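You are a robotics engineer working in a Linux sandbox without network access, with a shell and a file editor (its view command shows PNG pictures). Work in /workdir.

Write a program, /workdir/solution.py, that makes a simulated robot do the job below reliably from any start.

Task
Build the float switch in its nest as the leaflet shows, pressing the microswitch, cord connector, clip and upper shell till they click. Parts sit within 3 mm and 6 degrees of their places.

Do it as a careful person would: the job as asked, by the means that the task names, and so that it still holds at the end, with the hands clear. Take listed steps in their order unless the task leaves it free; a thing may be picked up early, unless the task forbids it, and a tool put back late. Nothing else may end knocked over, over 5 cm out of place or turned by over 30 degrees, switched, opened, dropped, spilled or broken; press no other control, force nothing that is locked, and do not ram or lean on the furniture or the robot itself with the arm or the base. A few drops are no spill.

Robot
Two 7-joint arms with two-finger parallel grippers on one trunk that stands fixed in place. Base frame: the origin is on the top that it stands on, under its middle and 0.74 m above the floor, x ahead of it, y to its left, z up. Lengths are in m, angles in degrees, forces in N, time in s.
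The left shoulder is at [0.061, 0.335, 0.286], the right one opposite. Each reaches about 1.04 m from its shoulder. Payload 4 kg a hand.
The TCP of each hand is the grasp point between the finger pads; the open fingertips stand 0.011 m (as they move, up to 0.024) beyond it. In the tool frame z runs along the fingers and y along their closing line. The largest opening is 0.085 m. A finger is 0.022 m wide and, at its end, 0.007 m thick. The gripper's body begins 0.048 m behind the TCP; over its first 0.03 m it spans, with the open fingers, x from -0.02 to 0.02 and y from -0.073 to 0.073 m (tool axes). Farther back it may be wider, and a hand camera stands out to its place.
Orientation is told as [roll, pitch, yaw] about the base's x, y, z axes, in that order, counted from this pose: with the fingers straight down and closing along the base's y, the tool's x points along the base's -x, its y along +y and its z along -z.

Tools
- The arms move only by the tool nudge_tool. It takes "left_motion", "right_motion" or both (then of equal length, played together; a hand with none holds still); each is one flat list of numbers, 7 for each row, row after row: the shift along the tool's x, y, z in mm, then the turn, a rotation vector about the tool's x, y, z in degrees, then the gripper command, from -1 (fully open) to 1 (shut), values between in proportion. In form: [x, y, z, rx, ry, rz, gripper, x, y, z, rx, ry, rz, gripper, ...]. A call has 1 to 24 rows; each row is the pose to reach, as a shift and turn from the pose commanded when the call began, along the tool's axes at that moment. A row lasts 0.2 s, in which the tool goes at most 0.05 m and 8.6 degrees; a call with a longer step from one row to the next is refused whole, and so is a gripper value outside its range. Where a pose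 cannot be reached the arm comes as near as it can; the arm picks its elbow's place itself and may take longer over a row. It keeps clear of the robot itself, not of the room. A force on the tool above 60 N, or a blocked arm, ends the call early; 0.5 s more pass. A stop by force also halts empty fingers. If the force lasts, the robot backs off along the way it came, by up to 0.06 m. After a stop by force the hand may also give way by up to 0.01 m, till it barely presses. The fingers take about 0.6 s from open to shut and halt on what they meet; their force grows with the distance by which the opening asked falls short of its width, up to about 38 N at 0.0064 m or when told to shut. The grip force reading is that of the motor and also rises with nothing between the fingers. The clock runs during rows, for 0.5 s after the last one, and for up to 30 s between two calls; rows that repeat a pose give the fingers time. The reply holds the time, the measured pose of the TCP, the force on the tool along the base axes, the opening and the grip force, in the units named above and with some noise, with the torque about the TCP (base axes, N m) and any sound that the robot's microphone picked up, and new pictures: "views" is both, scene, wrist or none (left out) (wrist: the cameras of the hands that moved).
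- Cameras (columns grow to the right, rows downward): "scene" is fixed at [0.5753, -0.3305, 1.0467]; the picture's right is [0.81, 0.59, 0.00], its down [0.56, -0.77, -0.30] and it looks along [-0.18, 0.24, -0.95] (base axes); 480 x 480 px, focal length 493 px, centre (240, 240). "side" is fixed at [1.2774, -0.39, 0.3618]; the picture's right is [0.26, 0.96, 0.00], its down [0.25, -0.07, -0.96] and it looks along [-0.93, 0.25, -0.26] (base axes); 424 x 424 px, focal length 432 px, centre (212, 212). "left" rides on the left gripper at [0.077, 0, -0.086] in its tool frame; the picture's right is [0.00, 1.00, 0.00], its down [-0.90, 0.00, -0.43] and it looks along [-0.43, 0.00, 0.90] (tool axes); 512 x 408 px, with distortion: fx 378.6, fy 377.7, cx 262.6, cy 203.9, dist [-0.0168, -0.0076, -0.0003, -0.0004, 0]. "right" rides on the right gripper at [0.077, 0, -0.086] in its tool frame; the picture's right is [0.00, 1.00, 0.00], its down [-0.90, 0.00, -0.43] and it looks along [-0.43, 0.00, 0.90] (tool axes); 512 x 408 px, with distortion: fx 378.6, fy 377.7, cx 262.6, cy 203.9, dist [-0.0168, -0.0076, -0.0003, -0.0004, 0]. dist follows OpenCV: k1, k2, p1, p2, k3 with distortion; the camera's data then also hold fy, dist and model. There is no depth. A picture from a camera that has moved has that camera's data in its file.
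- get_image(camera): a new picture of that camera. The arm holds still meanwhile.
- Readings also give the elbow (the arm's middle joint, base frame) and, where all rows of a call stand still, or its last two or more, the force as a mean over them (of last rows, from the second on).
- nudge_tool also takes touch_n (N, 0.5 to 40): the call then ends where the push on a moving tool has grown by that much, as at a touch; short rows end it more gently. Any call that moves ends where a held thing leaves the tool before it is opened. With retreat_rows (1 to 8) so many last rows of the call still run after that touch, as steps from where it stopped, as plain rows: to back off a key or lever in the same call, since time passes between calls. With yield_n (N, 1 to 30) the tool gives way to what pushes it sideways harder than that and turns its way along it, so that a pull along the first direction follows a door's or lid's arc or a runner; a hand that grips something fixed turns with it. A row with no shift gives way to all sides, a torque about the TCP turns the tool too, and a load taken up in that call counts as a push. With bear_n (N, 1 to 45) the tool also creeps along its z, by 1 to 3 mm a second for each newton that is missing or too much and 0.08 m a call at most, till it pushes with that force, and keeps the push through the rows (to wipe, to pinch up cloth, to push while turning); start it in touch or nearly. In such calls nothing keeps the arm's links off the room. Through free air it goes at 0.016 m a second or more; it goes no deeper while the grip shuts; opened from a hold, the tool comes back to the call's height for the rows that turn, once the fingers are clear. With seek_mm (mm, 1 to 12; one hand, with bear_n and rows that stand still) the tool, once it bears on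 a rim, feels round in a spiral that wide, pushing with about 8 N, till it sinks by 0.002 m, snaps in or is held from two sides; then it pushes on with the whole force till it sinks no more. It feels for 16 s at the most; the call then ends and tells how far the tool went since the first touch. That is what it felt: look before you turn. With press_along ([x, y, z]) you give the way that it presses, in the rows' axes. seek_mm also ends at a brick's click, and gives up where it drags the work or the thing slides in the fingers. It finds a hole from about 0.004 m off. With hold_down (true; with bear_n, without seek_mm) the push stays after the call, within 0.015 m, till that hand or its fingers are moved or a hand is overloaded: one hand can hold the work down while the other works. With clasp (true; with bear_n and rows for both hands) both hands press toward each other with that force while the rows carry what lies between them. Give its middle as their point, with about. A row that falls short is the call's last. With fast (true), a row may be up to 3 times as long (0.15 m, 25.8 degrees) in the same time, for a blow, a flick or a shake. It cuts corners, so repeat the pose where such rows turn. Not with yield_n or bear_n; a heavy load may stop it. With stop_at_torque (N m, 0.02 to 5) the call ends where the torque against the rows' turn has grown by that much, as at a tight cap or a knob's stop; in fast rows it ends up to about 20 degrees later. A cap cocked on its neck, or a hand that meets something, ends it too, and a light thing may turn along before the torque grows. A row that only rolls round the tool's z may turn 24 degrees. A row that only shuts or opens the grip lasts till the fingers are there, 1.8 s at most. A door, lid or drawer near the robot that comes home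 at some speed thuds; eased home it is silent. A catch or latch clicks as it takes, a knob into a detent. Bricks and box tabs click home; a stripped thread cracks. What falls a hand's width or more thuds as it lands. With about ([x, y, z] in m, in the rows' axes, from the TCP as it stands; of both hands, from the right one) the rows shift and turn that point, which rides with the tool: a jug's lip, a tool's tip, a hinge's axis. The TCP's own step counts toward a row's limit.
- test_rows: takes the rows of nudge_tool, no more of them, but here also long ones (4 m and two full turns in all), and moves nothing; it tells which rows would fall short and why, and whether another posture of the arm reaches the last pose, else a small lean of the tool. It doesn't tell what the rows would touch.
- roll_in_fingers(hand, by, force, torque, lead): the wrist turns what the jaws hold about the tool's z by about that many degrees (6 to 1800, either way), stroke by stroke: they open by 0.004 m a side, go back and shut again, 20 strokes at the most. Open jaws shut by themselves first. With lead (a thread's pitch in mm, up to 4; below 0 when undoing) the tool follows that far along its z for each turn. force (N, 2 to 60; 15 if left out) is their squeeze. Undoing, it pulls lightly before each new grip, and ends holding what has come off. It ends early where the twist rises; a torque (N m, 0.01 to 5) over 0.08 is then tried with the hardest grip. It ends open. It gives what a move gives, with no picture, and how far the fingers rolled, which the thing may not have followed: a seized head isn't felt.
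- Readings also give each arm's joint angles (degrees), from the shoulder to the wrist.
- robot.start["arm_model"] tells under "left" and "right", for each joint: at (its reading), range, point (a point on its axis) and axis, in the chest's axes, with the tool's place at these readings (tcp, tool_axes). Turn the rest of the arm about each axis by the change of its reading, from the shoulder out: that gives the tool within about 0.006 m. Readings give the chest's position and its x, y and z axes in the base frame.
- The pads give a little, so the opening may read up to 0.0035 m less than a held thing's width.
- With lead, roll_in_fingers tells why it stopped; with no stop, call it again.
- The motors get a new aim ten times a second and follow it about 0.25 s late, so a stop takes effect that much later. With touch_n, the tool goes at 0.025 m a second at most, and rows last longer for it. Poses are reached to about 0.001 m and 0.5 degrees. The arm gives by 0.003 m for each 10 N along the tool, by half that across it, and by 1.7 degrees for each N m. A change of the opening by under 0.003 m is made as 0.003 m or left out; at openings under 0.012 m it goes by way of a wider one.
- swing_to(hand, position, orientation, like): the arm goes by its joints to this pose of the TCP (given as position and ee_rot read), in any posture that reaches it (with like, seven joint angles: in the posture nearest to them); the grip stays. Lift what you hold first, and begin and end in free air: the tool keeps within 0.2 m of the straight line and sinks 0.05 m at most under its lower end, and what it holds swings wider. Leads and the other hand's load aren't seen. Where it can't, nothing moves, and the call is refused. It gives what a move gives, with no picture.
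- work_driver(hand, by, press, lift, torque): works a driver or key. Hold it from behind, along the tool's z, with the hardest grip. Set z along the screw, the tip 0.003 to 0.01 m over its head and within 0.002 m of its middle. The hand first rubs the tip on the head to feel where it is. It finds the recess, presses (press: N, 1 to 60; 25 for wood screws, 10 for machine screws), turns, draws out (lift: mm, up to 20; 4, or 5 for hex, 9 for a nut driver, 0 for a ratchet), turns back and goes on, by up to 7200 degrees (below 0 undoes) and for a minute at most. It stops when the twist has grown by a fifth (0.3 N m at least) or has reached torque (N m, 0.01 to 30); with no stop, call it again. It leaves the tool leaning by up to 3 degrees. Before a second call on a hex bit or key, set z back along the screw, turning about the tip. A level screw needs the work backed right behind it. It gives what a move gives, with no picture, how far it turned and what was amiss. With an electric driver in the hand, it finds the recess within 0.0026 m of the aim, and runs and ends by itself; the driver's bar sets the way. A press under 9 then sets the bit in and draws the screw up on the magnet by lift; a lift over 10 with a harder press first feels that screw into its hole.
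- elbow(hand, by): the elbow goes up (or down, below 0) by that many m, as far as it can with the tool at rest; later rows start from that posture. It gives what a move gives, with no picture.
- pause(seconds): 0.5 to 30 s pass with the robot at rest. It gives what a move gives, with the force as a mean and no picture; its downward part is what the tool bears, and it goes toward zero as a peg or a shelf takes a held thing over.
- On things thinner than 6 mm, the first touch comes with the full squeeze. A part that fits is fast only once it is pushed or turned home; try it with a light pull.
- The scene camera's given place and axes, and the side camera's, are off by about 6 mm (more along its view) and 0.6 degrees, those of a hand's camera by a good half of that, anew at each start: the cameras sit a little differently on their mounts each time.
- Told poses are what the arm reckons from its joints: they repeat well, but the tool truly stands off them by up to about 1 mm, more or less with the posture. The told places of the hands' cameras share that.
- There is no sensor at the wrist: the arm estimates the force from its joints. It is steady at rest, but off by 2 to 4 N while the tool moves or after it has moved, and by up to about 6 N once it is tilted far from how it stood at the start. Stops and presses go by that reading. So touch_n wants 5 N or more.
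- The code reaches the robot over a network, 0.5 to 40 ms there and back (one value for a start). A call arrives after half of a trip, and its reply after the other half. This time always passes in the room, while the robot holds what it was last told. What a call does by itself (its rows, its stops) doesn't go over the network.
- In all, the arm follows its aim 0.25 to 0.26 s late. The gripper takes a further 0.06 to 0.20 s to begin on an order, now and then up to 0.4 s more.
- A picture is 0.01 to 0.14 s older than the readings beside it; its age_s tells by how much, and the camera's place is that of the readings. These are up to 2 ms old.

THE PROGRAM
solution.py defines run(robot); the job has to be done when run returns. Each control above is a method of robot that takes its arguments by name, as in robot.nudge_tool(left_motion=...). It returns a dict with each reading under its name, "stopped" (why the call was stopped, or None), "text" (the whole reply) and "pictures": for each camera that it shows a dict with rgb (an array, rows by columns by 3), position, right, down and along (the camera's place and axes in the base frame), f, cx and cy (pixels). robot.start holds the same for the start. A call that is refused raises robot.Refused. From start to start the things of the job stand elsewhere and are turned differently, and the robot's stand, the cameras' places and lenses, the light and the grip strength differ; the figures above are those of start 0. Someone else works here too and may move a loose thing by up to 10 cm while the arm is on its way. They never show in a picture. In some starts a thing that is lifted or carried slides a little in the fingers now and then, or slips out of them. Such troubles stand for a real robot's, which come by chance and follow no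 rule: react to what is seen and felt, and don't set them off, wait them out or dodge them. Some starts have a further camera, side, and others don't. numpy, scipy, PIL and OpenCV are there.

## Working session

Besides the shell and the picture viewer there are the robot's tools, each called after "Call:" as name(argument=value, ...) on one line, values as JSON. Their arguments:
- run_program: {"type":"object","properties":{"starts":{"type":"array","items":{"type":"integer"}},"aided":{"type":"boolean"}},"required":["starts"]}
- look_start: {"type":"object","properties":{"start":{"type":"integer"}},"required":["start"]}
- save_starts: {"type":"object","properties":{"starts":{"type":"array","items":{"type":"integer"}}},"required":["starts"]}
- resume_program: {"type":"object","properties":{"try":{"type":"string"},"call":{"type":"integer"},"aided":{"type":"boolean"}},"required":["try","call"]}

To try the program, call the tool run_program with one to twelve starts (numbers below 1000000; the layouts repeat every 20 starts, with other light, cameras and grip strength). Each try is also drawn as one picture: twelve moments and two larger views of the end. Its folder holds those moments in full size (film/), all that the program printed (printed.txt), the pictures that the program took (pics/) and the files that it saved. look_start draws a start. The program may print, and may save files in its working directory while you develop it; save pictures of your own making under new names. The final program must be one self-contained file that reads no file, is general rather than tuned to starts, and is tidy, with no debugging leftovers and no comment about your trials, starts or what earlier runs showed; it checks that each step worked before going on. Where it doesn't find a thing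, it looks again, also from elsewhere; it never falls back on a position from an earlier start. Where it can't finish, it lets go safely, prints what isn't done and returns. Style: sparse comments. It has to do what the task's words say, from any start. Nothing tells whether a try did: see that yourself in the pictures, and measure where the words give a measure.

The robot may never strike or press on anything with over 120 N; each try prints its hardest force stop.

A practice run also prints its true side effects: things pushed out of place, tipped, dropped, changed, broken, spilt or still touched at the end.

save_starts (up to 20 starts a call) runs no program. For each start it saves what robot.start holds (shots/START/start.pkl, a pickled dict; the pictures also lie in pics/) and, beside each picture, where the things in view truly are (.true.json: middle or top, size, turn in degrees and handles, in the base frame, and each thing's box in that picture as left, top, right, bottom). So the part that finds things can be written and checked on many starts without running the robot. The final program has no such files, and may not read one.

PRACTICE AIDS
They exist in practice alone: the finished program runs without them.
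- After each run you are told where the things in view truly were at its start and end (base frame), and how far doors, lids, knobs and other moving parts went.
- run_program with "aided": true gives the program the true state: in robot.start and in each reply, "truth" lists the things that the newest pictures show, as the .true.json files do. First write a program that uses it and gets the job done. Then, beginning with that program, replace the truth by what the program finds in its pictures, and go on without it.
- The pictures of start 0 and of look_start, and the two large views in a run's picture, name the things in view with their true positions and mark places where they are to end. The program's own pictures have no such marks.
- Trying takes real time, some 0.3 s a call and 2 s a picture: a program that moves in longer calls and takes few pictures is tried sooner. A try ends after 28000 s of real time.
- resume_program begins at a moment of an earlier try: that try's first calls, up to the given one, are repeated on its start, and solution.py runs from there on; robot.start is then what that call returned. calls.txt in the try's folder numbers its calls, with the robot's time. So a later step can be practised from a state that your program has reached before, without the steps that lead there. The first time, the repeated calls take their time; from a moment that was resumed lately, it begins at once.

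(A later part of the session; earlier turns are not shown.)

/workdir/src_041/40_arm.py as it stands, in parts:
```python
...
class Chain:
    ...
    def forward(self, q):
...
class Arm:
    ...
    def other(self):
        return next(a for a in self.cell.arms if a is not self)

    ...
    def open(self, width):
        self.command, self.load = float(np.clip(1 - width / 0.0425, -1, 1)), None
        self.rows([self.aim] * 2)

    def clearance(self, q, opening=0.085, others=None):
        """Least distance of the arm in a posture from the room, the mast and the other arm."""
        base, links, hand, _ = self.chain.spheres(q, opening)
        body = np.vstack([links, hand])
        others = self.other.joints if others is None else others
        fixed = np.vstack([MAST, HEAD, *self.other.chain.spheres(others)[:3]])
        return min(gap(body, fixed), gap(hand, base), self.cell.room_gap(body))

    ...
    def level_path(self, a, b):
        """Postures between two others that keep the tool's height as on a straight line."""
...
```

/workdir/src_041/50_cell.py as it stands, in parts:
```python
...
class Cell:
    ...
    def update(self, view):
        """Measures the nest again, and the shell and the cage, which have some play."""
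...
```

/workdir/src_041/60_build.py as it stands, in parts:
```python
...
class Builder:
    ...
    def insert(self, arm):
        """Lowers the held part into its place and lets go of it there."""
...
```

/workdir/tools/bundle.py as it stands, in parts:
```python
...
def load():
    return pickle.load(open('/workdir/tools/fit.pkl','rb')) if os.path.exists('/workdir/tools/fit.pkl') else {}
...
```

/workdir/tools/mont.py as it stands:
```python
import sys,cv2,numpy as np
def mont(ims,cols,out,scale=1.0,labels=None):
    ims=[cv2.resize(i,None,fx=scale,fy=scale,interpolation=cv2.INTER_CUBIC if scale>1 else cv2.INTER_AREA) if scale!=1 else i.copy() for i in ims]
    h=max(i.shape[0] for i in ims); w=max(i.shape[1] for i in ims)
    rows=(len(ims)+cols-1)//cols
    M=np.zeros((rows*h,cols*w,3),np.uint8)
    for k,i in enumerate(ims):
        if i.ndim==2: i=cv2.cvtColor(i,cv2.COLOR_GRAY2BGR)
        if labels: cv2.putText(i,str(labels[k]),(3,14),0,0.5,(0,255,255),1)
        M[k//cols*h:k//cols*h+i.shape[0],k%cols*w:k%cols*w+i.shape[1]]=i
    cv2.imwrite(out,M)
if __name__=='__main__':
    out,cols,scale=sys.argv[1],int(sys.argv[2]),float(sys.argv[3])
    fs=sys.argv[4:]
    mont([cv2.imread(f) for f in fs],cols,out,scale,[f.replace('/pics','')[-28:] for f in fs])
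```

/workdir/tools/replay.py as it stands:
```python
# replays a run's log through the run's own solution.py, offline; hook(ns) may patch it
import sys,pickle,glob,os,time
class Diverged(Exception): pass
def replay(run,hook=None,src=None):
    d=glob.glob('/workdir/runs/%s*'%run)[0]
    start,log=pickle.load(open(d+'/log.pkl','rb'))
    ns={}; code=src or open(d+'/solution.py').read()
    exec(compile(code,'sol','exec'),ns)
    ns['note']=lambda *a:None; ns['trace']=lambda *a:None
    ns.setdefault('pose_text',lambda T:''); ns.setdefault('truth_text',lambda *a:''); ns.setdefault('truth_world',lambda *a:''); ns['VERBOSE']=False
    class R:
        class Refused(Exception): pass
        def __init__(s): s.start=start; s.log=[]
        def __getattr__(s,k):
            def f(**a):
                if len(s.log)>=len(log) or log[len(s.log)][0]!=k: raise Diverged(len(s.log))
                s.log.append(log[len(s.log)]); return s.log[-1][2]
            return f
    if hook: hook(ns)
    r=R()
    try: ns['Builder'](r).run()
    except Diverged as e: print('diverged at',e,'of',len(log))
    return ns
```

View /workdir/view/a108.png

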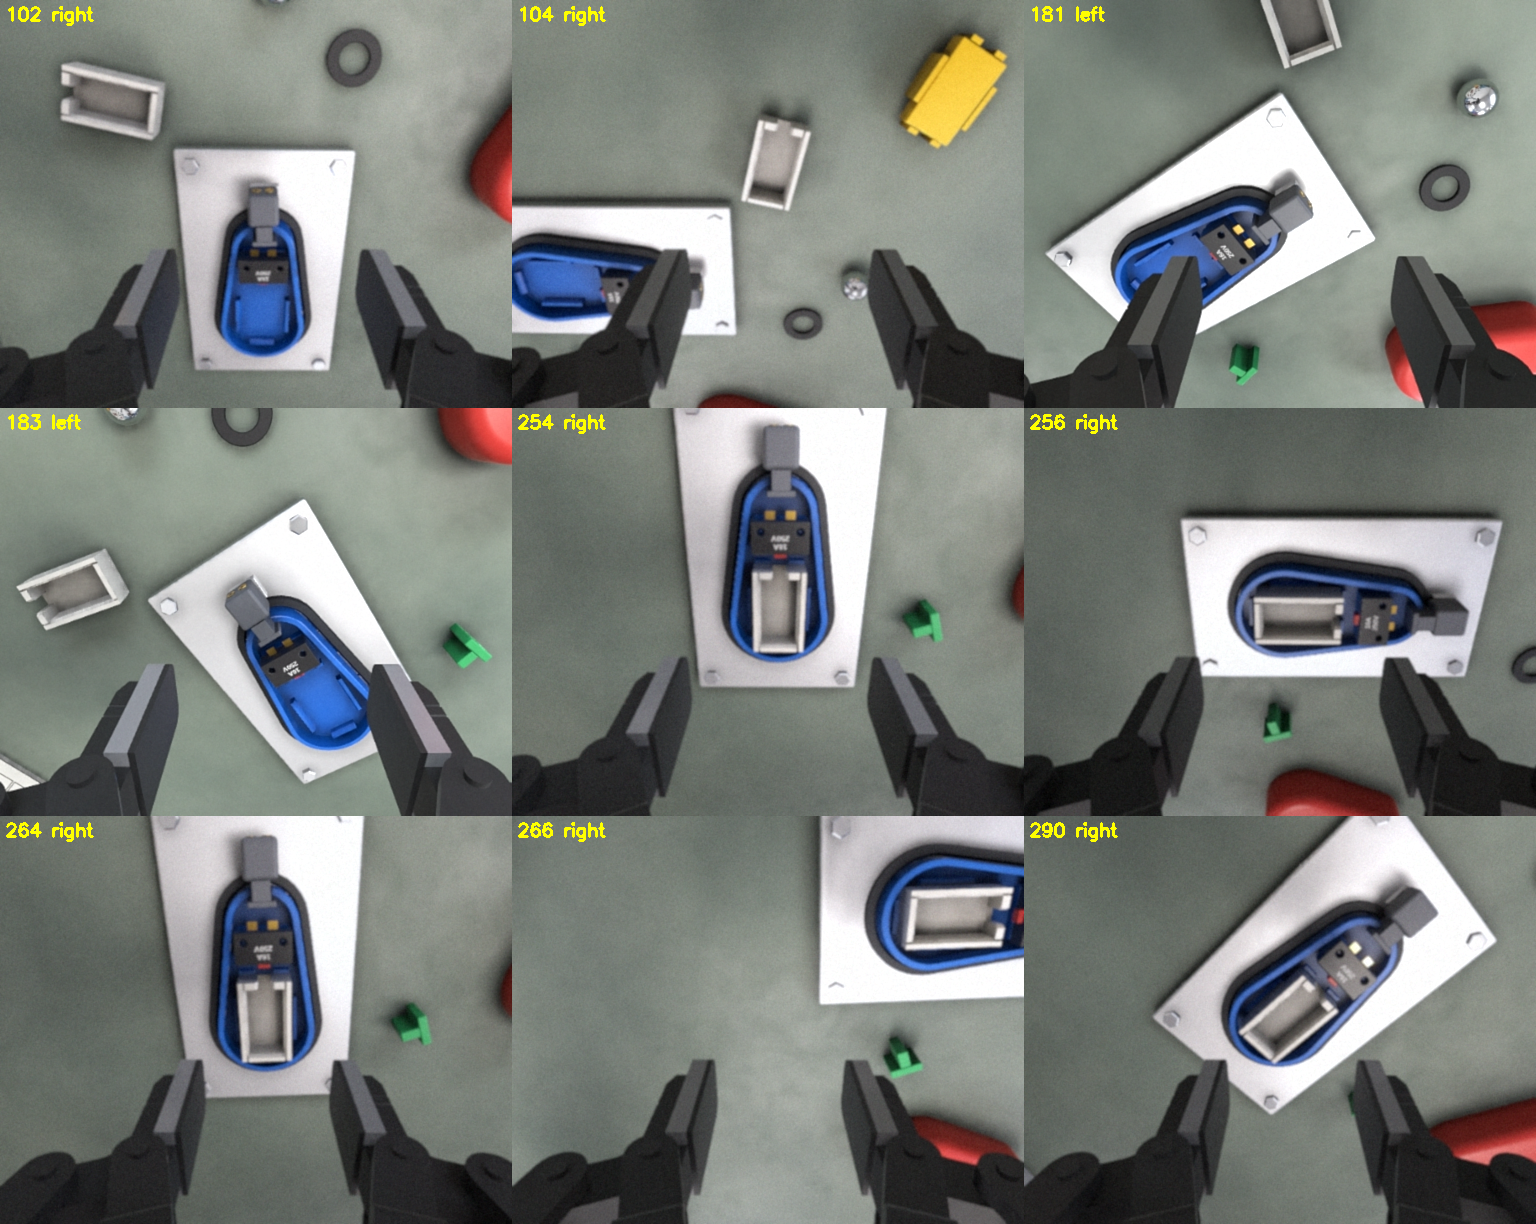

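```bash
cd /workdir; cat src/30_view.py; ls tools
```

```text
# ---------------------------------------------------------------- pictures

FLAT = (4, 4, 0.5, 0.1, 0.1, 8)
CHANCE = 0.2


def log_colour(rgb):
    r, g, b = np.moveaxis(np.log(rgb + 8), -1, 0)
    return np.stack([(r + g + b) / 3, r - g, b - g], axis=-1).astype(np.float32)


def bench_colour(colours):
    """The bench is the greenest large surface in a picture."""
    if len(colours) < 50:
        return np.zeros(3, np.float32)
    grey = colours[:, 1] + colours[:, 2]
    bench = np.median(colours[grey <= np.percentile(grey, 50)], axis=0)
    off = np.linalg.norm(colours[:, 1:] - bench[1:], axis=1)
    return np.median(colours[off <= max(0.05, off.min())], axis=0)


def told_pose(picture):
    axes = np.array([picture['right'], picture['down'], picture['along']], float).T
    return frame(Rotation.from_matrix(axes).as_matrix(), picture['position'])


class View:
    """A picture with its camera; a hand camera's pose follows its arm's calibration."""

    def __init__(self, picture, arm=None):
        self.told = told_pose(picture) @ (arm.stray if arm else np.eye(4))
        self.arm, self.body = arm, None
        self.f = np.array([picture['f'], picture.get('fy', picture['f'])], float)
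        self.c = np.array([picture['cx'], picture['cy']], float) - (0 if arm else 0.5)
        self.dist = np.array(picture.get('dist', np.zeros(5)), float)
        self.rgb = np.asarray(picture['rgb'])[..., :3].astype(np.float32)
        self.size = np.array(self.rgb.shape[1::-1])
        light = self.rgb.mean(2)
        r, g, b = self.rgb.transpose(2, 0, 1) / (light + 25)
        tint = cv2.GaussianBlur(np.dstack([r - g, (r + g) / 2 - b]), (0, 0), 0.9)
        shade = cv2.GaussianBlur(2 * np.sqrt((light + 25) / 130), (0, 0), 0.6)
        self.features = np.dstack([shade, 1.3 * tint[..., 0], 0.9 * tint[..., 1]])
        self.tool = self.told @ inv(CAMERA)
        self.fingers = finger_model(arm.width).faces(self.tool) if arm else np.zeros((0, 3, 3))

    @property
    def pose(self):
        return self.told @ self.arm.mount if self.arm else self.told

    def oriented(self):
        """Saturated contrast across eight directions, spread by a pixel or two."""
        gx, gy = (cv2.Sobel(self.features, cv2.CV_32F, *d) / 8 for d in ((1, 0), (0, 1)))
        c = np.array([np.linalg.norm(gx * math.cos(a) + gy * math.sin(a), axis=2) for a in np.arange(8) * np.pi / 8])
        c = np.maximum(c - 0.5 * np.roll(c, 4, axis=0), 0)
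        return np.array([cv2.GaussianBlur(cv2.dilate(m, np.ones((3, 3))), (0, 0), 0.8) for m in c / (c + 0.04)])

    def pixels(self, cam):
        x, y = (cam[..., :2] / np.maximum(cam[..., 2:], 0.01)).T
        k1, k2, p1, p2, k3 = self.dist
        r2 = np.minimum(x * x + y * y, 1.5)
        s = 1 + r2 * (k1 + r2 * (k2 + r2 * k3))
        bent = np.array([x * s + 2 * p1 * x * y + p2 * (r2 + 2 * x * x),
                         y * s + 2 * p2 * x * y + p1 * (r2 + 2 * y * y)])
        return bent.T * self.f + self.c

    def project(self, pts):
        return self.pixels(apply(inv(self.pose), pts))

    def ground(self, uv, z=0.0):
        """Where the rays through pixels meet a level plane."""
        K = np.array([[self.f[0], 0, self.c[0]], [0, self.f[1], self.c[1]], [0, 0, 1]])
        xy = cv2.undistortPoints(np.array(uv, float).reshape(-1, 1, 2), K, self.dist)[:, 0]
        T = self.pose
        rays = np.c_[xy, np.ones(len(xy))] @ T[:3, :3].T
        return (T[:3, 3] + rays * ((z - T[2, 3]) / np.minimum(rays[:, 2:], -0.01))).reshape(*np.shape(uv)[:-1], 3)

    def inside(self, uv, margin=0):
        return np.all((uv >= margin) & (uv <= self.size - 1 - margin), axis=-1)

    def covered(self, spheres=(), faces=()):
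        """A mask of the pixels behind the fingers, some spheres and some triangles."""
        mask = np.zeros(self.size[::-1], np.uint8)
        for *centre, radius in spheres:
            x, y, z = apply(inv(self.pose), centre)
            if z > radius and math.hypot(x, y) < 1.2 * z:
                u, v = self.project([centre])[0]
                cv2.circle(mask, (int(u), int(v)), int(self.f[0] * radius * math.hypot(x, y, z) / z ** 2), 1, -1)
        triangles = np.vstack([self.fingers, *faces])
        cam = apply(inv(self.pose), triangles.reshape(-1, 3))
        uv = np.clip(self.pixels(cam), -3000, 3000).reshape(-1, 3, 2)
        for corners in uv[(cam[:, 2].reshape(-1, 3) > 0.01).all(1)]:
            cv2.fillConvexPoly(mask, np.round(corners).astype(np.int32), 1)
        return cv2.dilate(mask, np.ones((3, 3))).astype(np.float32)

    def sample(self, image, uv):
        flat = uv.reshape(-1, uv.shape[-2], 2).astype(np.float32)
        out = cv2.remap(image, flat[..., 0], flat[..., 1], cv2.INTER_LINEAR, borderMode=cv2.BORDER_REPLICATE)
        return out.reshape(uv.shape[:-1] + image.shape[2:])


class Edges:
    """A model's visible edge points in one view, with the picture's contrast across each."""
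    STEP = 0.5

    def __init__(self, view, model, T, reach, others=(), spacing=3.5):
        self.view, self.reach = view, reach
        eye = view.pose[:3, 3]
        local_eye = apply(inv(T), eye)
        self.scale = np.linalg.norm(local_eye - model.middle) / view.f[0]
        local, along = model.outline(local_eye, spacing * self.scale)
        pts = apply(T, local)
        uv = view.project(pts)
        tangent = unit(view.project(apply(T, local + 1e-4 * along)) - uv)
        normal = tangent[:, ::-1] * [1, -1]
        keep = view.inside(uv, 4) & ~hidden(eye, pts, model.faces(T))
        cover = np.vstack([view.fingers, *others])
        if len(cover) and keep.any():
            across = normal @ view.pose[:3, :2].T * 2.5 * self.scale
            lifted = pts + unit(eye - pts) * 0.001
            keep &= ~(hidden(eye, lifted + across, cover) | hidden(eye, lifted - across, cover))
        self.local, self.uv, self.normal, tangent = local[keep], uv[keep], normal[keep], tangent[keep]
        self.offsets = np.arange(-reach - 1, reach + 1.01, self.STEP)
        self.contrast = np.zeros((len(self.uv), len(self.offsets)))
        if reach and len(self.uv):
            spots = self.uv[:, None] + self.offsets[None, :, None] * self.normal[:, None]
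            profile = np.mean([view.sample(view.features, spots + k * tangent[:, None])
                               for k in (-1.5, -0.5, 0.5, 1.5)], axis=0)
            self.contrast[:, 1:-1] = np.linalg.norm(profile[:, 2:] - profile[:, :-2], axis=2)

    def cells(self):
        """The direction, row and column of each point in the view's oriented contrast."""
        u, v = np.round(self.uv).astype(int).T
        return np.round(np.arctan2(self.normal[:, 1], self.normal[:, 0]) * 8 / np.pi).astype(int) % 8, v, u

    def moved(self, T):
        """How far each point lies along its normal at another pose, in pixels."""
        return ((self.view.project(apply(T, self.local)) - self.uv) * self.normal).sum(1)

    def match(self, spread):
        """The offset of the likeliest contrast peak for each point, and its weight."""
        c = self.contrast
        peak = np.zeros(c.shape, bool)
        peak[:, 2:-2] = (c[:, 2:-2] >= c[:, 1:-3]) & (c[:, 2:-2] > c[:, 3:-1])
        merit = peak * c / (c + 0.1) * np.exp(-0.5 * (self.offsets / spread) ** 2)
        k = np.clip(merit.argmax(1), 1, c.shape[1] - 2)
        i = np.arange(len(c))
        a, b, e = c[i, k - 1], c[i, k], c[i, k + 1]
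        fine = np.clip(0.5 * (a - e) / np.minimum(a - 2 * b + e, -1e-6), -0.5, 0.5)
        return self.offsets[k] + fine * self.STEP, (merit[i, k] > 0) * b ** 2 / (b ** 2 + 0.04 ** 2)


def fit(views, model, T, sigma, anchor=None, others=(), spreads=(3, 2, 1.3, 1, 0.8)):
    """The pose near T that lays a model's edges on the pictures' edges, and the share of them found.

    sigma is how far T may be off (mm and degrees) along and about the anchor's axes.
    """
    anchor = T if anchor is None else anchor
    scale = np.r_[np.multiply(sigma[:3], MM), np.radians(sigma[3:])]
    x, found = np.zeros(6), [0.0]

    def at(x):
        return anchor @ twist(x * scale) @ inv(anchor) @ T

    for spread in spreads:
        H, b, found = np.eye(6), -x, []
        for view in views:
            edges = Edges(view, model, at(x), int(2 * spread + 2), others)
            if len(edges.uv) > 5:
                d, w = edges.match(spread)
                found += list(w * np.exp(-0.5 * (d / 0.7) ** 2))
                w = w / (1 + (d / (0.6 * spread)) ** 2) ** 2
                J = np.array([edges.moved(at(x + 0.01 * u)) for u in np.eye(6)]) / 0.01
                H, b = H + (J * w) @ J.T, b + J @ (w * d)
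        x = x + np.linalg.solve(H, b)
    return at(x), float(np.sum(found) / max(len(found), 25))


def matches(view, model, poses, reach, others=(), level=True):
    """Slides each pose over the picture by up to reach (m), level or square to the view; its best score and place."""
    eye = view.pose[:3, 3]
    r = int(np.clip(reach * view.f[0] / np.linalg.norm(eye - poses[0][:3, 3]), 2, 70))
    windows = np.lib.stride_tricks.sliding_window_view(
        np.pad(view.oriented, ((0, 0), (r, r), (r, r))), (2 * r + 1, 2 * r + 1), axis=(1, 2))
    for T in poses:
        edges = Edges(view, model, T, 0, others, spacing=3 + np.ptp(model.vertices) / 0.04)
        if len(edges.uv) < 8:
            yield -math.inf, T
            continue
        score = (windows[edges.cells()].sum(0) - CHANCE * len(edges.uv)) / math.sqrt(len(edges.uv))
        best = np.array(np.unravel_index(score.argmax(), score.shape))[::-1] - r
        middle = apply(T, model.middle)
        if level:
            by = view.ground(view.project(middle[None]) + best, middle[2])[0] - middle
        else:
            by = view.pose[:3, :2] @ (best / view.f) * ((middle - eye) @ view.pose[:3, 2])
        yield float(score.max()), shift(*by) @ T


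def ranked(hits):
    return sorted(hits, key=lambda hit: -hit[0])


def refine(view, model, T, reach, sigma, others=(), yaws=(0,)):
    """Short searches about a pose, each followed by a fit with sigma along the base's axes; the best of them."""
    hits = matches(view, model, [shift(*T[:3, 3]) @ turn(z=a) @ frame(T[:3, :3]) for a in yaws], reach, others)
    return best_of(fit([view], model, T, sigma, shift(*T[:3, 3]), others) for _, T in hits)


def best_of(results):
    return max(results, key=lambda result: result[1])


def backward(view, part, T, share, others=()):
    """Whether a picture shows a part rather the other way round than in a pose that has some share of its edges."""
    _, turned = fit([view], part.model, T @ part.half_turn, (1.5,) * 6, others=others)
    return len(part.turns) == 1 and turned > share + 0.04


def sift(view, part, bench, known):
    """The view with only the edges that lie near a part's colour and belong to no known model."""
    colour = part.round | (part.mismatch(log_colour(cv2.GaussianBlur(view.rgb, (0, 0), 1)) - bench) < 25)
    taken = np.zeros(view.oriented.shape, bool)
    for model, T in known:
        taken[Edges(view, model, T, 0, spacing=1).cells()] = True
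    sifted = copy.copy(view)
    sifted.oriented = (view.oriented * ndimage.maximum_filter(colour, 7)
                       * ~ndimage.maximum_filter(taken, (3, 5, 5), mode='wrap'))
    return sifted


def stereo(views, model, poses, reach):
    """Each pose moved to where two views agree on it, with its score."""
    eyes = np.array([view.pose[:3, 3] for view in views])
    for (first, A), (second, B) in zip(*(matches(view, model, poses, reach, level=False) for view in views)):
        rays = unit([apply(A, model.middle), apply(B, model.middle)] - eyes)
        a, b = eyes + np.linalg.lstsq(rays.T * [1, -1], eyes[1] - eyes[0], rcond=None)[0][:, None] * rays
        miss = max(0, np.linalg.norm(a - b) / MM - 2)
        yield first + second - miss / 2, shift(*(a + b) / 2 - apply(A, model.middle)) @ A


def tumble(views, part, middle):
    """Poses of a part with its middle near a point, turned anyhow, that two views agree on; the best first."""
    model, rng = part.model, np.random.default_rng(0)
    turns = [T[:3, :3] for T in part.lies()] + list(Rotation.random(1500 * part.small, rng).as_matrix())
    hits = ranked(stereo(views, model, [frame(R, middle - R @ model.middle) for R in turns], 0.016))
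    for spread in np.radians([] if part.round else [9, 6, 3]):
        parents = part.distinct(hits, 12, 15)
        poses = [T @ shift(*model.middle) @ twist(np.r_[0, 0, 0, rng.normal(0, spread, 3)]) @ shift(*-model.middle)
                 for T in parents for _ in range(25)]
        hits = ranked(stereo(views, model, parents + poses, 0.005))
    return part.distinct(hits, 6, 15)


def agreement(views, model, T, others):
    """How much some views speak for a pose, and the share of its edges that they show; each may be a little off."""
    counts = [len(Edges(view, model, T, 0, others).uv) for view in views]
    shares = [fit([view], model, T, (1, 1, 0.2, 0.1, 0.1, 0.1), shift(*T[:3, 3]), others)[1] for view in views]
    return np.subtract(shares, CHANCE / 2) @ np.sqrt(counts), np.mean(shares)


def surface_colour(view, model, T, others):
    """The mean colour of a picture where a model would show."""
    faces, eye = model.faces(T), view.pose[:3, 3]
    pts = np.einsum('kc,fcx->kfx', 0.2 + 0.4 * np.eye(3), faces).reshape(-1, 3)
    areas = np.tile(np.cross(faces[:, 1] - faces[:, 0], faces[:, 2] - faces[:, 0]), (3, 1))
    uv = view.project(pts)
    seen = view.inside(uv) & ~hidden(eye, pts, np.vstack([view.fingers, *others]))
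    weights = np.maximum((areas * (eye - pts)).sum(1), 0) * seen
    return weights @ log_colour(view.sample(view.rgb, uv)) / (weights.sum() + 1e-15)


def print_shows(view, T):
    """Above zero if the top of a microswitch in some pose shows its white print, below if it is plain."""
    if unit(view.pose[:3, 3] - T[:3, 3]) @ T[:3, 2] < 0.25:
        return 0
    patches = (np.array(list(itertools.product(range(-6, -1), ys, [10.3]))) * MM
               for ys in (range(-4, 5), (-10, -9, -8, 8, 9, 10)))
    middle, sides = (view.sample(view.rgb, view.project(apply(T, patch))).mean() for patch in patches)
    return math.log((middle + 8) / (sides + 8)) - 0.12


base.py
build.py
bundle.py
cal_extract.py
cases.py
cellstub.py
collect.py
crop.py
dbg.py
drift.py
drift2.py
ed.py
fingerfit.py
fit.pkl
fit2.pkl
kin.py
lib.py
mkset.py
mont.py
nests.pkl
off.py
pfit.py
refit.py
rep.py
replay.py
shapes.py
show.py
stat_built.py
t_aim.py
t_c33.py
t_cage.py
t_cal.py
t_cal2.py
t_chart.py
t_dir.py
t_flip.py
t_hover.py
t_leaf.py
t_leaf2.py
t_leaf3.py
t_low.py
t_off.py
t_off2.py
t_offs.py
t_orth.py
t_reg.py
t_rest.py
t_scene.py
t_sits.py
t_slid.py
t_slid2.py
t_slid3.py
t_slid4.py
t_slid5.py
t_spots.py
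t_survey.py
t_upd.py
t_upper.py
tl.py
x1.py
x_drop.py
x_flip.py
x_mid.py
x_press.py
x_side.py
```

```bash
cd /workdir; cat tools/cases.py tools/cellstub.py tools/x_drop.py tools/x_mid.py; ls runs/*/cases.pkl | wc -l; sed -n 1,143p src/20_mesh.py
```

```text
exec(open('/workdir/tools/off.py').read())
import multiprocessing as mp, io, contextlib
VERBOSE='v' in sys.argv
def one(job):
    run,k=job; d=rundir(run); start,log=pickle.load(open(d+'/log.pkl','rb')); c=pickle.load(open(d+'/cases.pkl','rb'))[k]
    b,cell,part,v1,v2=setup(start,log,c); buf=io.StringIO(); t0=time.time()
    global note
    lines=[]
    def note(*a):
        if VERBOSE or a[0]=='astray' or (a[0]=='print' and part.printed): lines.append('        '+' '.join(str(round(float(x),2) if isinstance(x,(float,np.floating)) else np.round(x,2) if isinstance(x,list) else x) for x in a))
    T=cell.recognise_astray(v1,part); t=c['truth']
    if T is None: res='None'
    else:
        e=(apply(T,part.model.middle)-t['centre'])*1000
        res='%s err %s lean %.0f/%d yaw %.0f/%.0f'%('OK ' if np.linalg.norm(e)<6.5 else 'BAD',e.round(1),lean(T),t['tilt'],heading(T),t['yaw'])
    vis=bool(v1.inside(v1.project(np.array([t['centre']]))[0],10))
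    ims=[draw(v,[(part.model,T if T is not None else shift(*t['centre']))],half=45,scale=3) if vis or T is not None else np.zeros((9,9,3),np.uint8) for v in (v1,v2)] if 'pic' in sys.argv else []
    for im in ims: cv2.putText(im,'%s:%d'%(run,k),(3,14),0,0.5,(0,255,255),1)
    return '%s:%d %s %s z%.0f %s %.0fs%s'%(run,k,part.name,'visible' if vis else 'absent',t['centre'][2]*1000,res,time.time()-t0,'' if c['second']>c['first'] else ' (no 2nd)')+('\n'+'\n'.join(lines) if 'q' not in sys.argv and lines else ''),ims
jobs=[]
for a in sys.argv[1:]:
    if not a[0].isdigit(): continue
    if ':' in a: jobs+=[(a.split(':')[0],int(k)) for k in a.split(':')[1].split(',')]
    else:
        for d in sorted(glob.glob('/workdir/runs/%s*'%a)): jobs+=[(d.split('/')[-1],k) for k in range(len(pickle.load(open(d+'/cases.pkl','rb'))))]
cv2.setNumThreads(1)
with mp.Pool(os.cpu_count()) as p: R=p.map(one,jobs,1)
for r,_ in R: print(r)
if 'pic' in sys.argv: sheet([i for _,ims in R for i in ims],n=6,size=220)
import pickle
class Cell:
    def __init__(self, robot):
        self.robot = robot; self.last = robot.start
        self.arms = [Arm(self, 'right'), Arm(self, 'left')]
        t = {t['name']: t for t in robot.start['truth']}['leaflet']
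        self.leaflet = shift(*t['centre'][:2], 0) @ turn(z=t['yaw']) @ shift(y=-0.0965)
    def call(self, name, **a):
        self.last = getattr(self.robot, name)(**a)
        if self.last['stopped']: print('STOP', self.last['stopped'])
        return self.last
    def room_gap(self, s):
        u, v, z = apply(inv(self.leaflet), s[:, :3]).T
        d = np.max([z * 0.451 - v * 0.892, z - 0.265, np.abs(u) - 0.21], axis=0)
        return (d - s[:, 3]).min()
CAM = frame(np.array([[0, 1, 0], [-0.903, 0, -0.43], [-0.43, 0, 0.903]]).T, (0.077, 0, -0.086))

_pick = Builder.pick
_DROPS = collections.Counter()
MODE, TIMES, WHICH = 'bench', 1, None
def _dropping_pick(self, part):
    arm = _pick(self, part)
    if arm.load.lie is not None or _DROPS[part.name] >= TIMES or (WHICH and part.name not in WHICH):
        return arm
    _DROPS[part.name] += 1
    rng = np.random.default_rng(int(abs(arm.pose[:2, 3].sum()) * 1e6))
    cell, load = self.cell, arm.load
    if MODE == 'nest':
        _, q, rest, load.pose = min(self.deliveries(arm, part, load.pose, arm.joints), key=lambda o: o[0])
        cell.bring(arm, q, rest)
    back = arm.aim
    for _ in range(30):
        if MODE == 'nest':
            T = shift(*rng.uniform(-1, 1, 2) * (0.025, 0.025)) @ back @ turn(0, rng.uniform(-10, 10), rng.uniform(-20, 20))
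        else:
            big = 0.3 if 'shell' in part.name or part.round else 1
            T = back @ turn(big * rng.uniform(-35, 35), big * rng.uniform(-50, 50), 0)
        q, cost, rest = cell.reach(arm, [T], 0.06)
        if cost < 1.5 and np.abs(q - arm.joints).max() < 70:
            cell.bring(arm, q, rest)
            break
    arm.open(load.width + 0.012)
    arm.open(0)
    part.lose(apply(arm.pose, (0, 0, 0.02)))
    raise Trouble(f'TEST DROP of the {part.name}')
Builder.pick = _dropping_pick

# fresh program state on a resumed world: BUILT parts are taken as fitted
def _run(spy):
    import glob
    spy.start, _ = pickle.load(open(glob.glob('/workdir/runs/' + MID)[0] + '/log.pkl', 'rb'))
    b = Builder(spy); cell = b.cell
    cell.call('pause', seconds=0.5)
    for arm in cell.arms:
        arm.aim = arm.pose; arm.open(0.07)
    _survey = cell.survey
    def survey():
        _survey()
        for p in cell.parts[:BUILT]:
            p.pose, p.spot, p.loose = cell.home(p), None, False
            cell.built.append(p)
        for name, spot in LOST.items():
            next(p for p in cell.parts if p.name == name).lose(np.array(spot))
    cell.survey = survey
    if UPTO: b.undone = lambda: [p for p in cell.parts[:UPTO] if p.loose or p not in cell.built]
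    b.run()
99
# ---------------------------------------------------------------- shapes (mm)

def loft(rings, closed=False):
    """Vertices and faces of a solid through rings of points that run anticlockwise."""
    rings = np.asarray(rings, float)
    m, n = rings.shape[:2]
    faces = [[k * n + i, k * n + (i + 1) % n, (k + 1) % m * n + (i + 1) % n, (k + 1) % m * n + i]
             for k in range(m if closed else m - 1) for i in range(n)]
    if not closed:
        faces += [list(range(n))[::-1], list(range((m - 1) * n, m * n))]
    return rings.reshape(-1, 3), faces


def level(outline, z):
    return np.c_[outline, np.full(len(outline), z)]


def oblong(x0, x1, y0, y1):
    return np.array([(x0, y0), (x1, y0), (x1, y1), (x0, y1)], float)


def box(x0, x1, y0, y1, z0, z1):
    outline = oblong(x0, x1, *sorted((y0, y1)))
    return loft([level(outline, z0), level(outline, z1)])


def circle(x, y, r, n=16):
    a = np.arange(n) * 2 * np.pi / n
    return np.c_[x + r * np.cos(a), y + r * np.sin(a)]


def rounded_box(x0, x1, y0, y1, z0, z1, r):
    a = np.radians(np.arange(4) * 30)
    corners = oblong(x0 + r, x1 - r, y0 + r, y1 - r)

    def outline(s):
        return np.vstack([c + s * np.c_[np.cos(a + (k + 2) * np.pi / 2), np.sin(a + (k + 2) * np.pi / 2)]
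                          for k, c in enumerate(corners)])
    return loft([level(outline(max(r * np.sin(t), 0.01)), z0 + r - r * np.cos(t)) for t in a]
                + [level(outline(max(r * np.cos(t), 0.01)), z1 - r + r * np.sin(t)) for t in a])


def egg(shape, grow=0.0, notch=0.0):
    """Outline round two circles, from the narrow end; with a notch it is left open there."""
    xa, ra, xb, rb = shape
    flank = math.acos((ra - rb) / (xb - xa))
    ra, rb = ra + grow, rb + grow
    small = np.linspace(math.asin(notch / rb) if notch else flank / 15, flank, 8)
    large = np.linspace(flank, 2 * np.pi - flank, 25)
    upper = np.c_[xb + rb * np.cos(small), rb * np.sin(small)]
    return np.vstack([upper, np.c_[xa + ra * np.cos(large), ra * np.sin(large)], upper[::-1] * [1, -1]])


def wall(shape, profile, notch=0.0):
    """A profile of (outward offset, height) swept along an egg."""
    rings = np.array([level(egg(shape, g, notch), z) for g, z in profile])
    return loft(rings.transpose(1, 0, 2)[:, ::-1], closed=not notch)


class Model:
    """The faces and edges of some solids; no edge shows at the height of a seam between them."""

    def __init__(self, solids, seam=math.inf):
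        vertices, triangles, edges, normals = [], [], [], []
        for v, faces in solids:
            first, sides = sum(map(len, vertices)), {}
            vertices.append(v * MM)
            for f in faces:
                normal = unit(np.cross(v[f], np.roll(v[f], -1, axis=0)).sum(0))
                triangles += [(first + f[0], first + a, first + b) for a, b in zip(f[1:], f[2:])]
                for a, b in zip(f, f[1:] + f[:1]):
                    sides.setdefault((first + min(a, b), first + max(a, b)), []).append(normal)
            edges += list(sides)
            normals += list(sides.values())
        self.vertices, self.triangles = np.vstack(vertices), np.array(triangles)
        shown = (self.vertices[np.array(edges), 2] != seam * MM).any(1)
        self.edges, self.normals = np.array(edges)[shown], np.array(normals)[shown]
        self.sharp = (self.normals[:, 0] * self.normals[:, 1]).sum(1) < 0.8
        self.low, self.high = self.vertices.min(0), self.vertices.max(0)
        self.middle = (self.low + self.high) / 2

    def faces(self, T):
        return apply(T, self.vertices)[self.triangles]

    def resting(self, T):
        """It turned as in a pose, but with its middle over the origin and its lowest point at that level."""
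        T = frame(T[:3, :3]) @ shift(*-self.middle)
        return shift(z=-apply(T, self.vertices)[:, 2].min()) @ T

    def lies(self):
        """The poses in which it can rest on a level top."""
        planes = ConvexHull(self.vertices).equations
        normals, heights = planes[:, :3], -planes @ np.r_[self.middle, 1]
        overhang = (heights[:, None] * normals @ normals.T - heights).max(1)
        found = []
        for k in np.argsort(heights):
            if overhang[k] < 0.0003 and heights[k] < 0.025 and all(T[2, :3] @ normals[k] > -0.99 for T in found):
                side = unit(np.cross(normals[k], [1, 2, 3]))
                found.append(self.resting(np.array([side, np.cross(side, normals[k]), -normals[k]])))
        return found

    def outline(self, eye, spacing):
        """Points along the creases and outlines that face the eye, and their directions."""
        a, b = self.vertices[self.edges.T]
        front = np.einsum('eki,ei->ek', self.normals, eye - a) > 0
        live = np.flatnonzero((front[:, 0] != front[:, 1]) | (self.sharp & front.all(1)))
        seen = np.linalg.norm(np.cross(b - a, unit(eye - a))[live], axis=1)
        counts = np.round(seen / spacing + 0.1).astype(int)
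        index = np.repeat(live, counts)
        share = np.concatenate([(np.arange(n) + 0.5) / n for n in counts] + [[]])
        return a[index] + share[:, None] * (b - a)[index], unit(b - a)[index]


class MirrorBall(Model):
    """A polished ball shows its outline and, more clearly, the horizon that it mirrors."""

    def __init__(self, radius):
        self.radius = radius * MM
        super().__init__([loft([level(circle(0, 0, radius * math.sin(a), 12), radius * (1 - math.cos(a)))
                                for a in np.linspace(0.1, np.pi - 0.1, 9)])])

    def outline(self, eye, spacing):
        sight = unit(eye - self.middle)
        side = unit(np.cross(sight, [0.1, 1, 0]))
        ring = circle(0, 0, 1, max(12, int(5 * self.radius / spacing)))
        curves = [ring @ [side, np.cross(sight, side)], unit(sight + level(ring, -0.03))]
        along = [unit(np.roll(c, -1, axis=0) - np.roll(c, 1, axis=0)) for c in curves]
        return self.middle + self.radius * np.vstack(curves), np.vstack(along)


def hidden(eye, pts, faces, slack=0.0004):
    """Which points have a face between them and the eye."""
    a, b, c = (faces - eye).transpose(1, 0, 2)
    normal = np.cross(b - a, c - a)
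    offset = (normal * a).sum(1)
    near = offset < 0
    a, b, c, normal, offset = (x[near] for x in (a, b, c, normal, offset))
    reach = np.linalg.norm(pts - eye, axis=1)
    rays = (pts - eye) / reach[:, None]
    inside = (rays @ np.cross(a, b).T < 0) & (rays @ np.cross(b, c).T < 0) & (rays @ np.cross(c, a).T < 0)
    return (inside & ((rays @ normal.T) * (reach - slack)[:, None] < offset)).any(1)
```

```bash
cd /workdir; cat tools/off.py; cat > /tmp/r.py <<'EOF'
import sys; sys.path.insert(0,'tools')
from replay import *
import numpy as np, pickle
np.set_printoptions(precision=3,suppress=True,linewidth=160)
class Stop(BaseException): pass
keep={}
def hook(ns):
    old=ns['Arm'].route
    def route(arm,goal,opening):
        try: return old(arm,goal,opening)
        except ns['Trouble']:
            keep.update(arm=arm,goal=goal,opening=opening,ns=ns); raise Stop()
    ns['Arm'].route=route
try: replay('041_start108',hook)
except Stop: pass
arm,goal,opening,ns=[keep[k] for k in ('arm','goal','opening','ns')]
cell=arm.cell
pickle.dump(dict(start=arm.joints,goal=goal,other=arm.other.joints,leaflet=cell.leaflet,nest=cell.nest,opening=opening),open('view/route108.pkl','wb'))
print(arm.joints,goal,arm.clearance(arm.joints,opening),arm.clearance(goal,opening))
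for q in np.linspace(arm.joints,goal,21):
    T=arm.chain.forward(q)[0]; print(q,T[:3,3],T[:3,2],arm.clearance(q,opening))
print([q for q in arm.level_path(arm.joints,goal)])
EOF
time python3 /tmp/r.py
```

```text
# offline harness for the astray cases of a run
import sys,pickle,glob,time,os
sys.path.insert(0,'/workdir/tools')
from mont import mont
src=''.join(open(f).read() for f in sorted(glob.glob('/workdir/src/*.py')))
exec(compile(src,'src','exec'))
exec('def draw'+open('/workdir/tools/lib.py').read().split('def draw')[1])
np.set_printoptions(precision=3,suppress=True,linewidth=170)
def note(*a): print('     ',*[round(float(x),3) if isinstance(x,(float,np.floating)) else x for x in a]) if VERBOSE else None
VERBOSE=True
def pose_text(T): return '(%.1f %.1f %.1f | %.1f %.1f %.1f)' % (*T[:3, 3] * 1000, *Rotation.from_matrix(T[:3, :3]).as_euler('xyz', degrees=True))
def truth_world(p): return ''
def truth_text(c,p): return ''
def trace(*a): pass
class Rob:
    class Refused(Exception): pass
def rundir(n): return glob.glob('/workdir/runs/%s*'%n)[0]
def setup(start,log,case):
    r=Rob(); r.start=start; r.log=[]; b=Builder(r); cell=b.cell
    cell.nest,cell.leaflet=case['nest'],case['leaflet']
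    for p in cell.parts: p.pose,p.spot=case['parts'][p.name]
    cell.built=[p for n in case['built'] for p in cell.parts if p.name==n]
    arm=next(a for a in cell.arms if a.side==case['side']); arm.mount=case['mount']
    def view(i):
        cell.last=next(o for _,_,o in log[i::-1] if 'left_width' in o)
        return View(log[i][2]['pictures'][arm.side],arm)
    second=view(case['second']); first=view(case['first'])
    cell.look_at=lambda *a,**k: second
    return b,cell,next(p for p in cell.parts if p.name==case['part']),first,second
def cases(n):
    d=rundir(n); start,log=pickle.load(open(d+'/log.pkl','rb'))
    for c in pickle.load(open(d+'/cases.pkl','rb')): yield c,setup(start,log,c)
def sheet(ims,path='/workdir/view/a.png',n=4,size=300):
    ims=[cv2.resize(i,(size,size),interpolation=cv2.INTER_AREA) for i in ims]
    while len(ims)%n: ims.append(np.zeros((size,size,3),np.uint8))
    cv2.imwrite(path,np.vstack([np.hstack(ims[i:i+n]) for i in range(0,len(ims),n)]))
class FakeArm:
    def __init__(s,p): s.width,s.mount,s.side,s.stray,s.cell=p['width'],p['mount'],p['side'],np.eye(4),None
def mkview(p): return View(p['pic'],FakeArm(p))
def dataset(name): return pickle.load(open('/workdir/view/set_%s.pkl'%name.replace(' ','_'),'rb'))
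PARTS={p.name:p for p in leaflet_parts()}
Trouble: the cord connector slipped out of the fingers
Trouble: stopped in row 3 (right hand): the held thing left the tool; the commanded pose is now the measured one
Trouble: the cord connector is nowhere to be seen
Trouble: the ball cage slipped out of the fingers
Trouble: the ball cage is not as it was seen
Trouble: the ball cage is not as it was seen
Trouble: the ball cage is not as it was seen
Trouble: the ball cage is not as it was seen
Trouble: the ball cage is not as it was seen
Trouble: the ball cage slipped out of the fingers
[71.  52.1 -1.8 80.4 15.4 88.2 14.9] [ 74.7238  40.3356   0.     143.5783 -71.9581 -49.9851  -4.1042] 0.054806045810937225 0.058226978749982054
[71.  52.1 -1.8 80.4 15.4 88.2 14.9] [0.246  0.002  0.1038] [ 0.0425  0.6732 -0.7382] 0.054806045810937225
[71.1862 51.5118 -1.71   83.5589 11.0321 81.2907 13.9498] [ 0.2231 -0.0081  0.0789] [-0.0141  0.6042 -0.7967] 0.05607579919476046
[71.3724 50.9236 -1.62   86.7178  6.6642 74.3815 12.9996] [ 0.2004 -0.0196  0.0573] [-0.0699  0.5289 -0.8458] 0.055380031198477654
[71.5586 50.3353 -1.53   89.8767  2.2963 67.4722 12.0494] [ 0.1791 -0.0323  0.0391] [-0.1212  0.4481 -0.8857] 0.04386692871884485
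[71.7448 49.7471 -1.44   93.0357 -2.0716 60.563  11.0992] [ 0.1602 -0.0459  0.0239] [-0.1646  0.3631 -0.9171] 0.03976160327416126
[71.931  49.1589 -1.35   96.1946 -6.4395 53.6537 10.149 ] [ 0.1446 -0.0599  0.0115] [-0.1972  0.2754 -0.9409] 0.04249862257255877
[ 72.1171  48.5707  -1.26    99.3535 -10.8074  46.7445   9.1988] [ 0.1331 -0.0737  0.0016] [-0.2166  0.1868 -0.9582] 0.037200327712632535
[ 72.3033  47.9825  -1.17   102.5124 -15.1753  39.8352   8.2485] [ 0.1262 -0.0867 -0.0061] [-0.221   0.0998 -0.9702] 0.02780471902903573
[ 72.4895  47.3943  -1.08   105.6713 -19.5432  32.9259   7.2983] [ 0.1244 -0.0981 -0.0119] [-0.2091  0.0167 -0.9777] 0.022367579945732706
[ 72.6757  46.806   -0.99   108.8302 -23.9111  26.0167   6.3481] [ 0.1277 -0.1071 -0.0161] [-0.1806 -0.0598 -0.9817] 0.02020509748762677
[ 72.8619  46.2178  -0.9    111.9892 -28.279   19.1074   5.3979] [ 0.1361 -0.113  -0.0188] [-0.1358 -0.1271 -0.9826] 0.020397247221889382
[ 73.0481  45.6296  -0.81   115.1481 -32.6469  12.1982   4.4477] [ 0.1492 -0.1149 -0.02  ] [-0.0755 -0.1826 -0.9803] 0.022166450283885593
[ 73.2343  45.0414  -0.72   118.307  -37.0148   5.2889   3.4975] [ 0.1667 -0.1123 -0.0195] [-0.0015 -0.2243 -0.9745] 0.025143048807617342
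[ 73.4205  44.4532  -0.63   121.4659 -41.3827  -1.6203   2.5473] [ 0.1877 -0.1046 -0.0171] [ 0.084  -0.2504 -0.9645] 0.02944407051343676
[ 73.6067  43.8649  -0.54   124.6248 -45.7506  -8.5296   1.5971] [ 0.2116 -0.0916 -0.0125] [ 0.1785 -0.2598 -0.949 ] 0.03559821869155371
[ 73.7929  43.2767  -0.45   127.7837 -50.1186 -15.4388   0.6469] [ 0.2372 -0.073  -0.0051] [ 0.2787 -0.2519 -0.9267] 0.044354719390465876
[ 73.979   42.6885  -0.36   130.9426 -54.4865 -22.3481  -0.3033] [ 0.2638 -0.0491  0.0054] [ 0.3816 -0.2272 -0.896 ] 0.05642819191074803
[ 74.1652  42.1003  -0.27   134.1016 -58.8544 -29.2574  -1.2535] [ 0.2901 -0.0202  0.0197] [ 0.4837 -0.1868 -0.8551] 0.06275911680825522
[ 74.3514  41.5121  -0.18   137.2605 -63.2223 -36.1666  -2.2037] [0.3152 0.0131 0.0382] [ 0.5817 -0.1326 -0.8025] 0.06305078192502736
[ 74.5376  40.9239  -0.09   140.4194 -67.5902 -43.0759  -3.1539] [0.3382 0.0498 0.0613] [ 0.6725 -0.0673 -0.737 ] 0.06333792262603097
[ 74.7238  40.3356   0.     143.5783 -71.9581 -49.9851  -4.1042] [0.3581 0.089  0.0893] [ 0.7533  0.0056 -0.6577] 0.058226978749982054
[array([71.9231, 39.7048, -1.35  , 93.7011, -0.2359, 65.0331,  3.0713]), array([ 72.8484,  31.7424,  -0.9   , 108.9255, -15.7766,  35.5113,  -8.7411]), array([ 74.7238,  40.3356,   0.    , 143.5783, -71.9581, -49.9851,  -4.1042])]
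real	5m36.264s
user	6m20.025s
sys	0m0.487s
```

```bash
cd /workdir; for d in runs/0[3-4]*; do grep -h "^TROUBLE" $d/notes.txt 2>/dev/null | sed -E 's/ [0-9.]+ [0-9]+$//' | sed -E 's/the (lower shell|upper shell|microswitch|cord connector|ball cage|striker|steel ball|clip)/the X/' | sort -u | sed "s|$| @$(basename $d)|"; done | awk -F' @' '{c[$1]++; l[$1]=l[$1]" "$2} END{for(k in c) print c[k],k, (c[k]<7? l[k]:"")}' | sort -rn | cut -c1-260
python3 - <<'EOF'
import pickle,glob
for d in sorted(glob.glob('/workdir/runs/0[234]*')):
    try: start,log=pickle.load(open(d+'/log.pkl','rb'))
    except Exception: continue
    m=min([o[s+'_joint angles'][5] for k,a,o in log if 'left_joint angles' in o for s in ('left','right')] or [99])
    if m<25: print(d,m)
EOF
```

```text
13 TROUBLE Trouble('the X is not as it was seen') 
12 TROUBLE the X is not as it was seen 
6 TROUBLE the X slipped out of the fingers  030_start35 030_start41 030_start44 037_start57 038_start70 038_start73
6 TROUBLE Trouble('the X slipped out of the fingers')  039_start83 039_start86 039_start89 040_start101 041_start108 041_start113
5 TROUBLE the X is no longer there  030_start33 030_start34 030_start35 030_start37 030_start44
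4 TROUBLE the X does not go in  030_start33 037_start62 037_start67 038_start70
1 TROUBLE the nest and the leaflet are not to be seen  030_start40
1 TROUBLE ValueError('Non-positive determinant (left-handed or null coordinate frame) in rotation matrix 0: [[ 8.5076e+11  6.8120e+11 -1.4669e+07]\n [ 7.4461e+11  5.9620e+11 -1.2838e+07]\n [-1.4732e+07 -1.1796e+07  2.5401e+02]].')  040_start105
1 TROUBLE Trouble('the left hand met something on its way')  040_start105
1 TROUBLE Trouble('the fingers did not close on the X')  040_start98
1 TROUBLE Trouble('the X is nowhere to be seen')  041_start108
1 TROUBLE Trouble('stopped in row 3 (right hand): the held thing left the tool; the commanded pose is now the measured one')  041_start108
1 TROUBLE Trouble('no room for the X')  040_start105
1 TROUBLE Trouble('no free way for the left arm')  041_start108
/workdir/runs/020_start5 13.8
/workdir/runs/020_start7 9.9
/workdir/runs/020_start8 19.8
/workdir/runs/020_start9 17.1
/workdir/runs/021_start12 8.1
/workdir/runs/021_start13 14.3
/workdir/runs/021_start15 6.6
/workdir/runs/021_start17 18.7
/workdir/runs/022_start11 12.3
/workdir/runs/022_start14 22.9
/workdir/runs/022_start17 17.6
/workdir/runs/022_start18 6.9
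/workdir/runs/022_start19 20.6
/workdir/runs/022_start20 7.7
/workdir/runs/023_start14 22.9
/workdir/runs/024_start20 3.5
/workdir/runs/025_start21 16.0
/workdir/runs/025_start22 0.2
/workdir/runs/025_start23 14.4
/workdir/runs/025_start24 6.8
/workdir/runs/027_start19 20.7
/workdir/runs/028_start25 -66.3
/workdir/runs/028_start26 -58.0
/workdir/runs/028_start27 -52.8
/workdir/runs/028_start28 15.7
/workdir/runs/029_start29 -68.9
/workdir/runs/029_start30 19.9
/workdir/runs/029_start31 14.9
/workdir/runs/029_start32 -58.4
/workdir/runs/030_start33 22.6
/workdir/runs/030_start35 12.0
/workdir/runs/030_start37 13.0
/workdir/runs/030_start38 10.3
/workdir/runs/030_start39 20.1
/workdir/runs/030_start41 14.1
/workdir/runs/030_start42 20.8
/workdir/runs/030_start43 21.3
/workdir/runs/030_start44 23.7
/workdir/runs/030_start47 13.9
/workdir/runs/036_start33 15.0
/workdir/runs/036_start40 22.5
/workdir/runs/036_start45 15.2
/workdir/runs/036_start46 17.4
/workdir/runs/036_start48 10.2
/workdir/runs/036_start49 17.1
/workdir/runs/036_start51 21.8
/workdir/runs/036_start52 12.1
/workdir/runs/036_start53 15.5
/workdir/runs/036_start55 9.2
/workdir/runs/037_start57 22.1
/workdir/runs/037_start58 11.2
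/workdir/runs/037_start59 21.1
/workdir/runs/037_start60 22.3
/workdir/runs/037_start61 13.3
/workdir/runs/037_start62 23.1
/workdir/runs/037_start63 21.6
/workdir/runs/037_start64 21.9
/workdir/runs/037_start65 15.1
/workdir/runs/037_start66 24.8
/workdir/runs/037_start67 14.0
/workdir/runs/037_start68 9.9
/workdir/runs/038_start62 20.8
/workdir/runs/038_start67 13.6
/workdir/runs/038_start69 17.1
/workdir/runs/038_start70 22.2
/workdir/runs/038_start71 13.9
/workdir/runs/038_start72 12.1
/workdir/runs/038_start73 15.3
/workdir/runs/038_start75 13.3
/workdir/runs/038_start77 22.5
/workdir/runs/038_start78 10.4
/workdir/runs/038_start79 20.7
/workdir/runs/039_start80 22.7
/workdir/runs/039_start81 13.6
/workdir/runs/039_start82 21.0
/workdir/runs/039_start83 21.6
/workdir/runs/039_start84 21.5
/workdir/runs/039_start85 15.3
/workdir/runs/039_start86 24.9
/workdir/runs/039_start87 14.3
/workdir/runs/039_start88 10.4
/workdir/runs/039_start89 17.5
/workdir/runs/039_start91 24.2
/workdir/runs/040_start100 22.1
/workdir/runs/040_start101 13.5
/workdir/runs/040_start102 21.1
/workdir/runs/040_start105 15.0
/workdir/runs/040_start85 14.9
/workdir/runs/040_start92 11.7
/workdir/runs/040_start93 15.6
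/workdir/runs/040_start95 15.8
/workdir/runs/040_start97 7.2
/workdir/runs/040_start98 12.1
/workdir/runs/040_start99 20.9
/workdir/runs/041_start103 21.3
/workdir/runs/041_start104 21.8
/workdir/runs/041_start105 15.1
/workdir/runs/041_start106 23.5
/workdir/runs/041_start107 13.4
/workdir/runs/041_start108 9.7
/workdir/runs/041_start109 18.8
/workdir/runs/041_start110 22.5
/workdir/runs/041_start111 22.0
/workdir/runs/041_start112 11.3
/workdir/runs/041_start98 10.7
```

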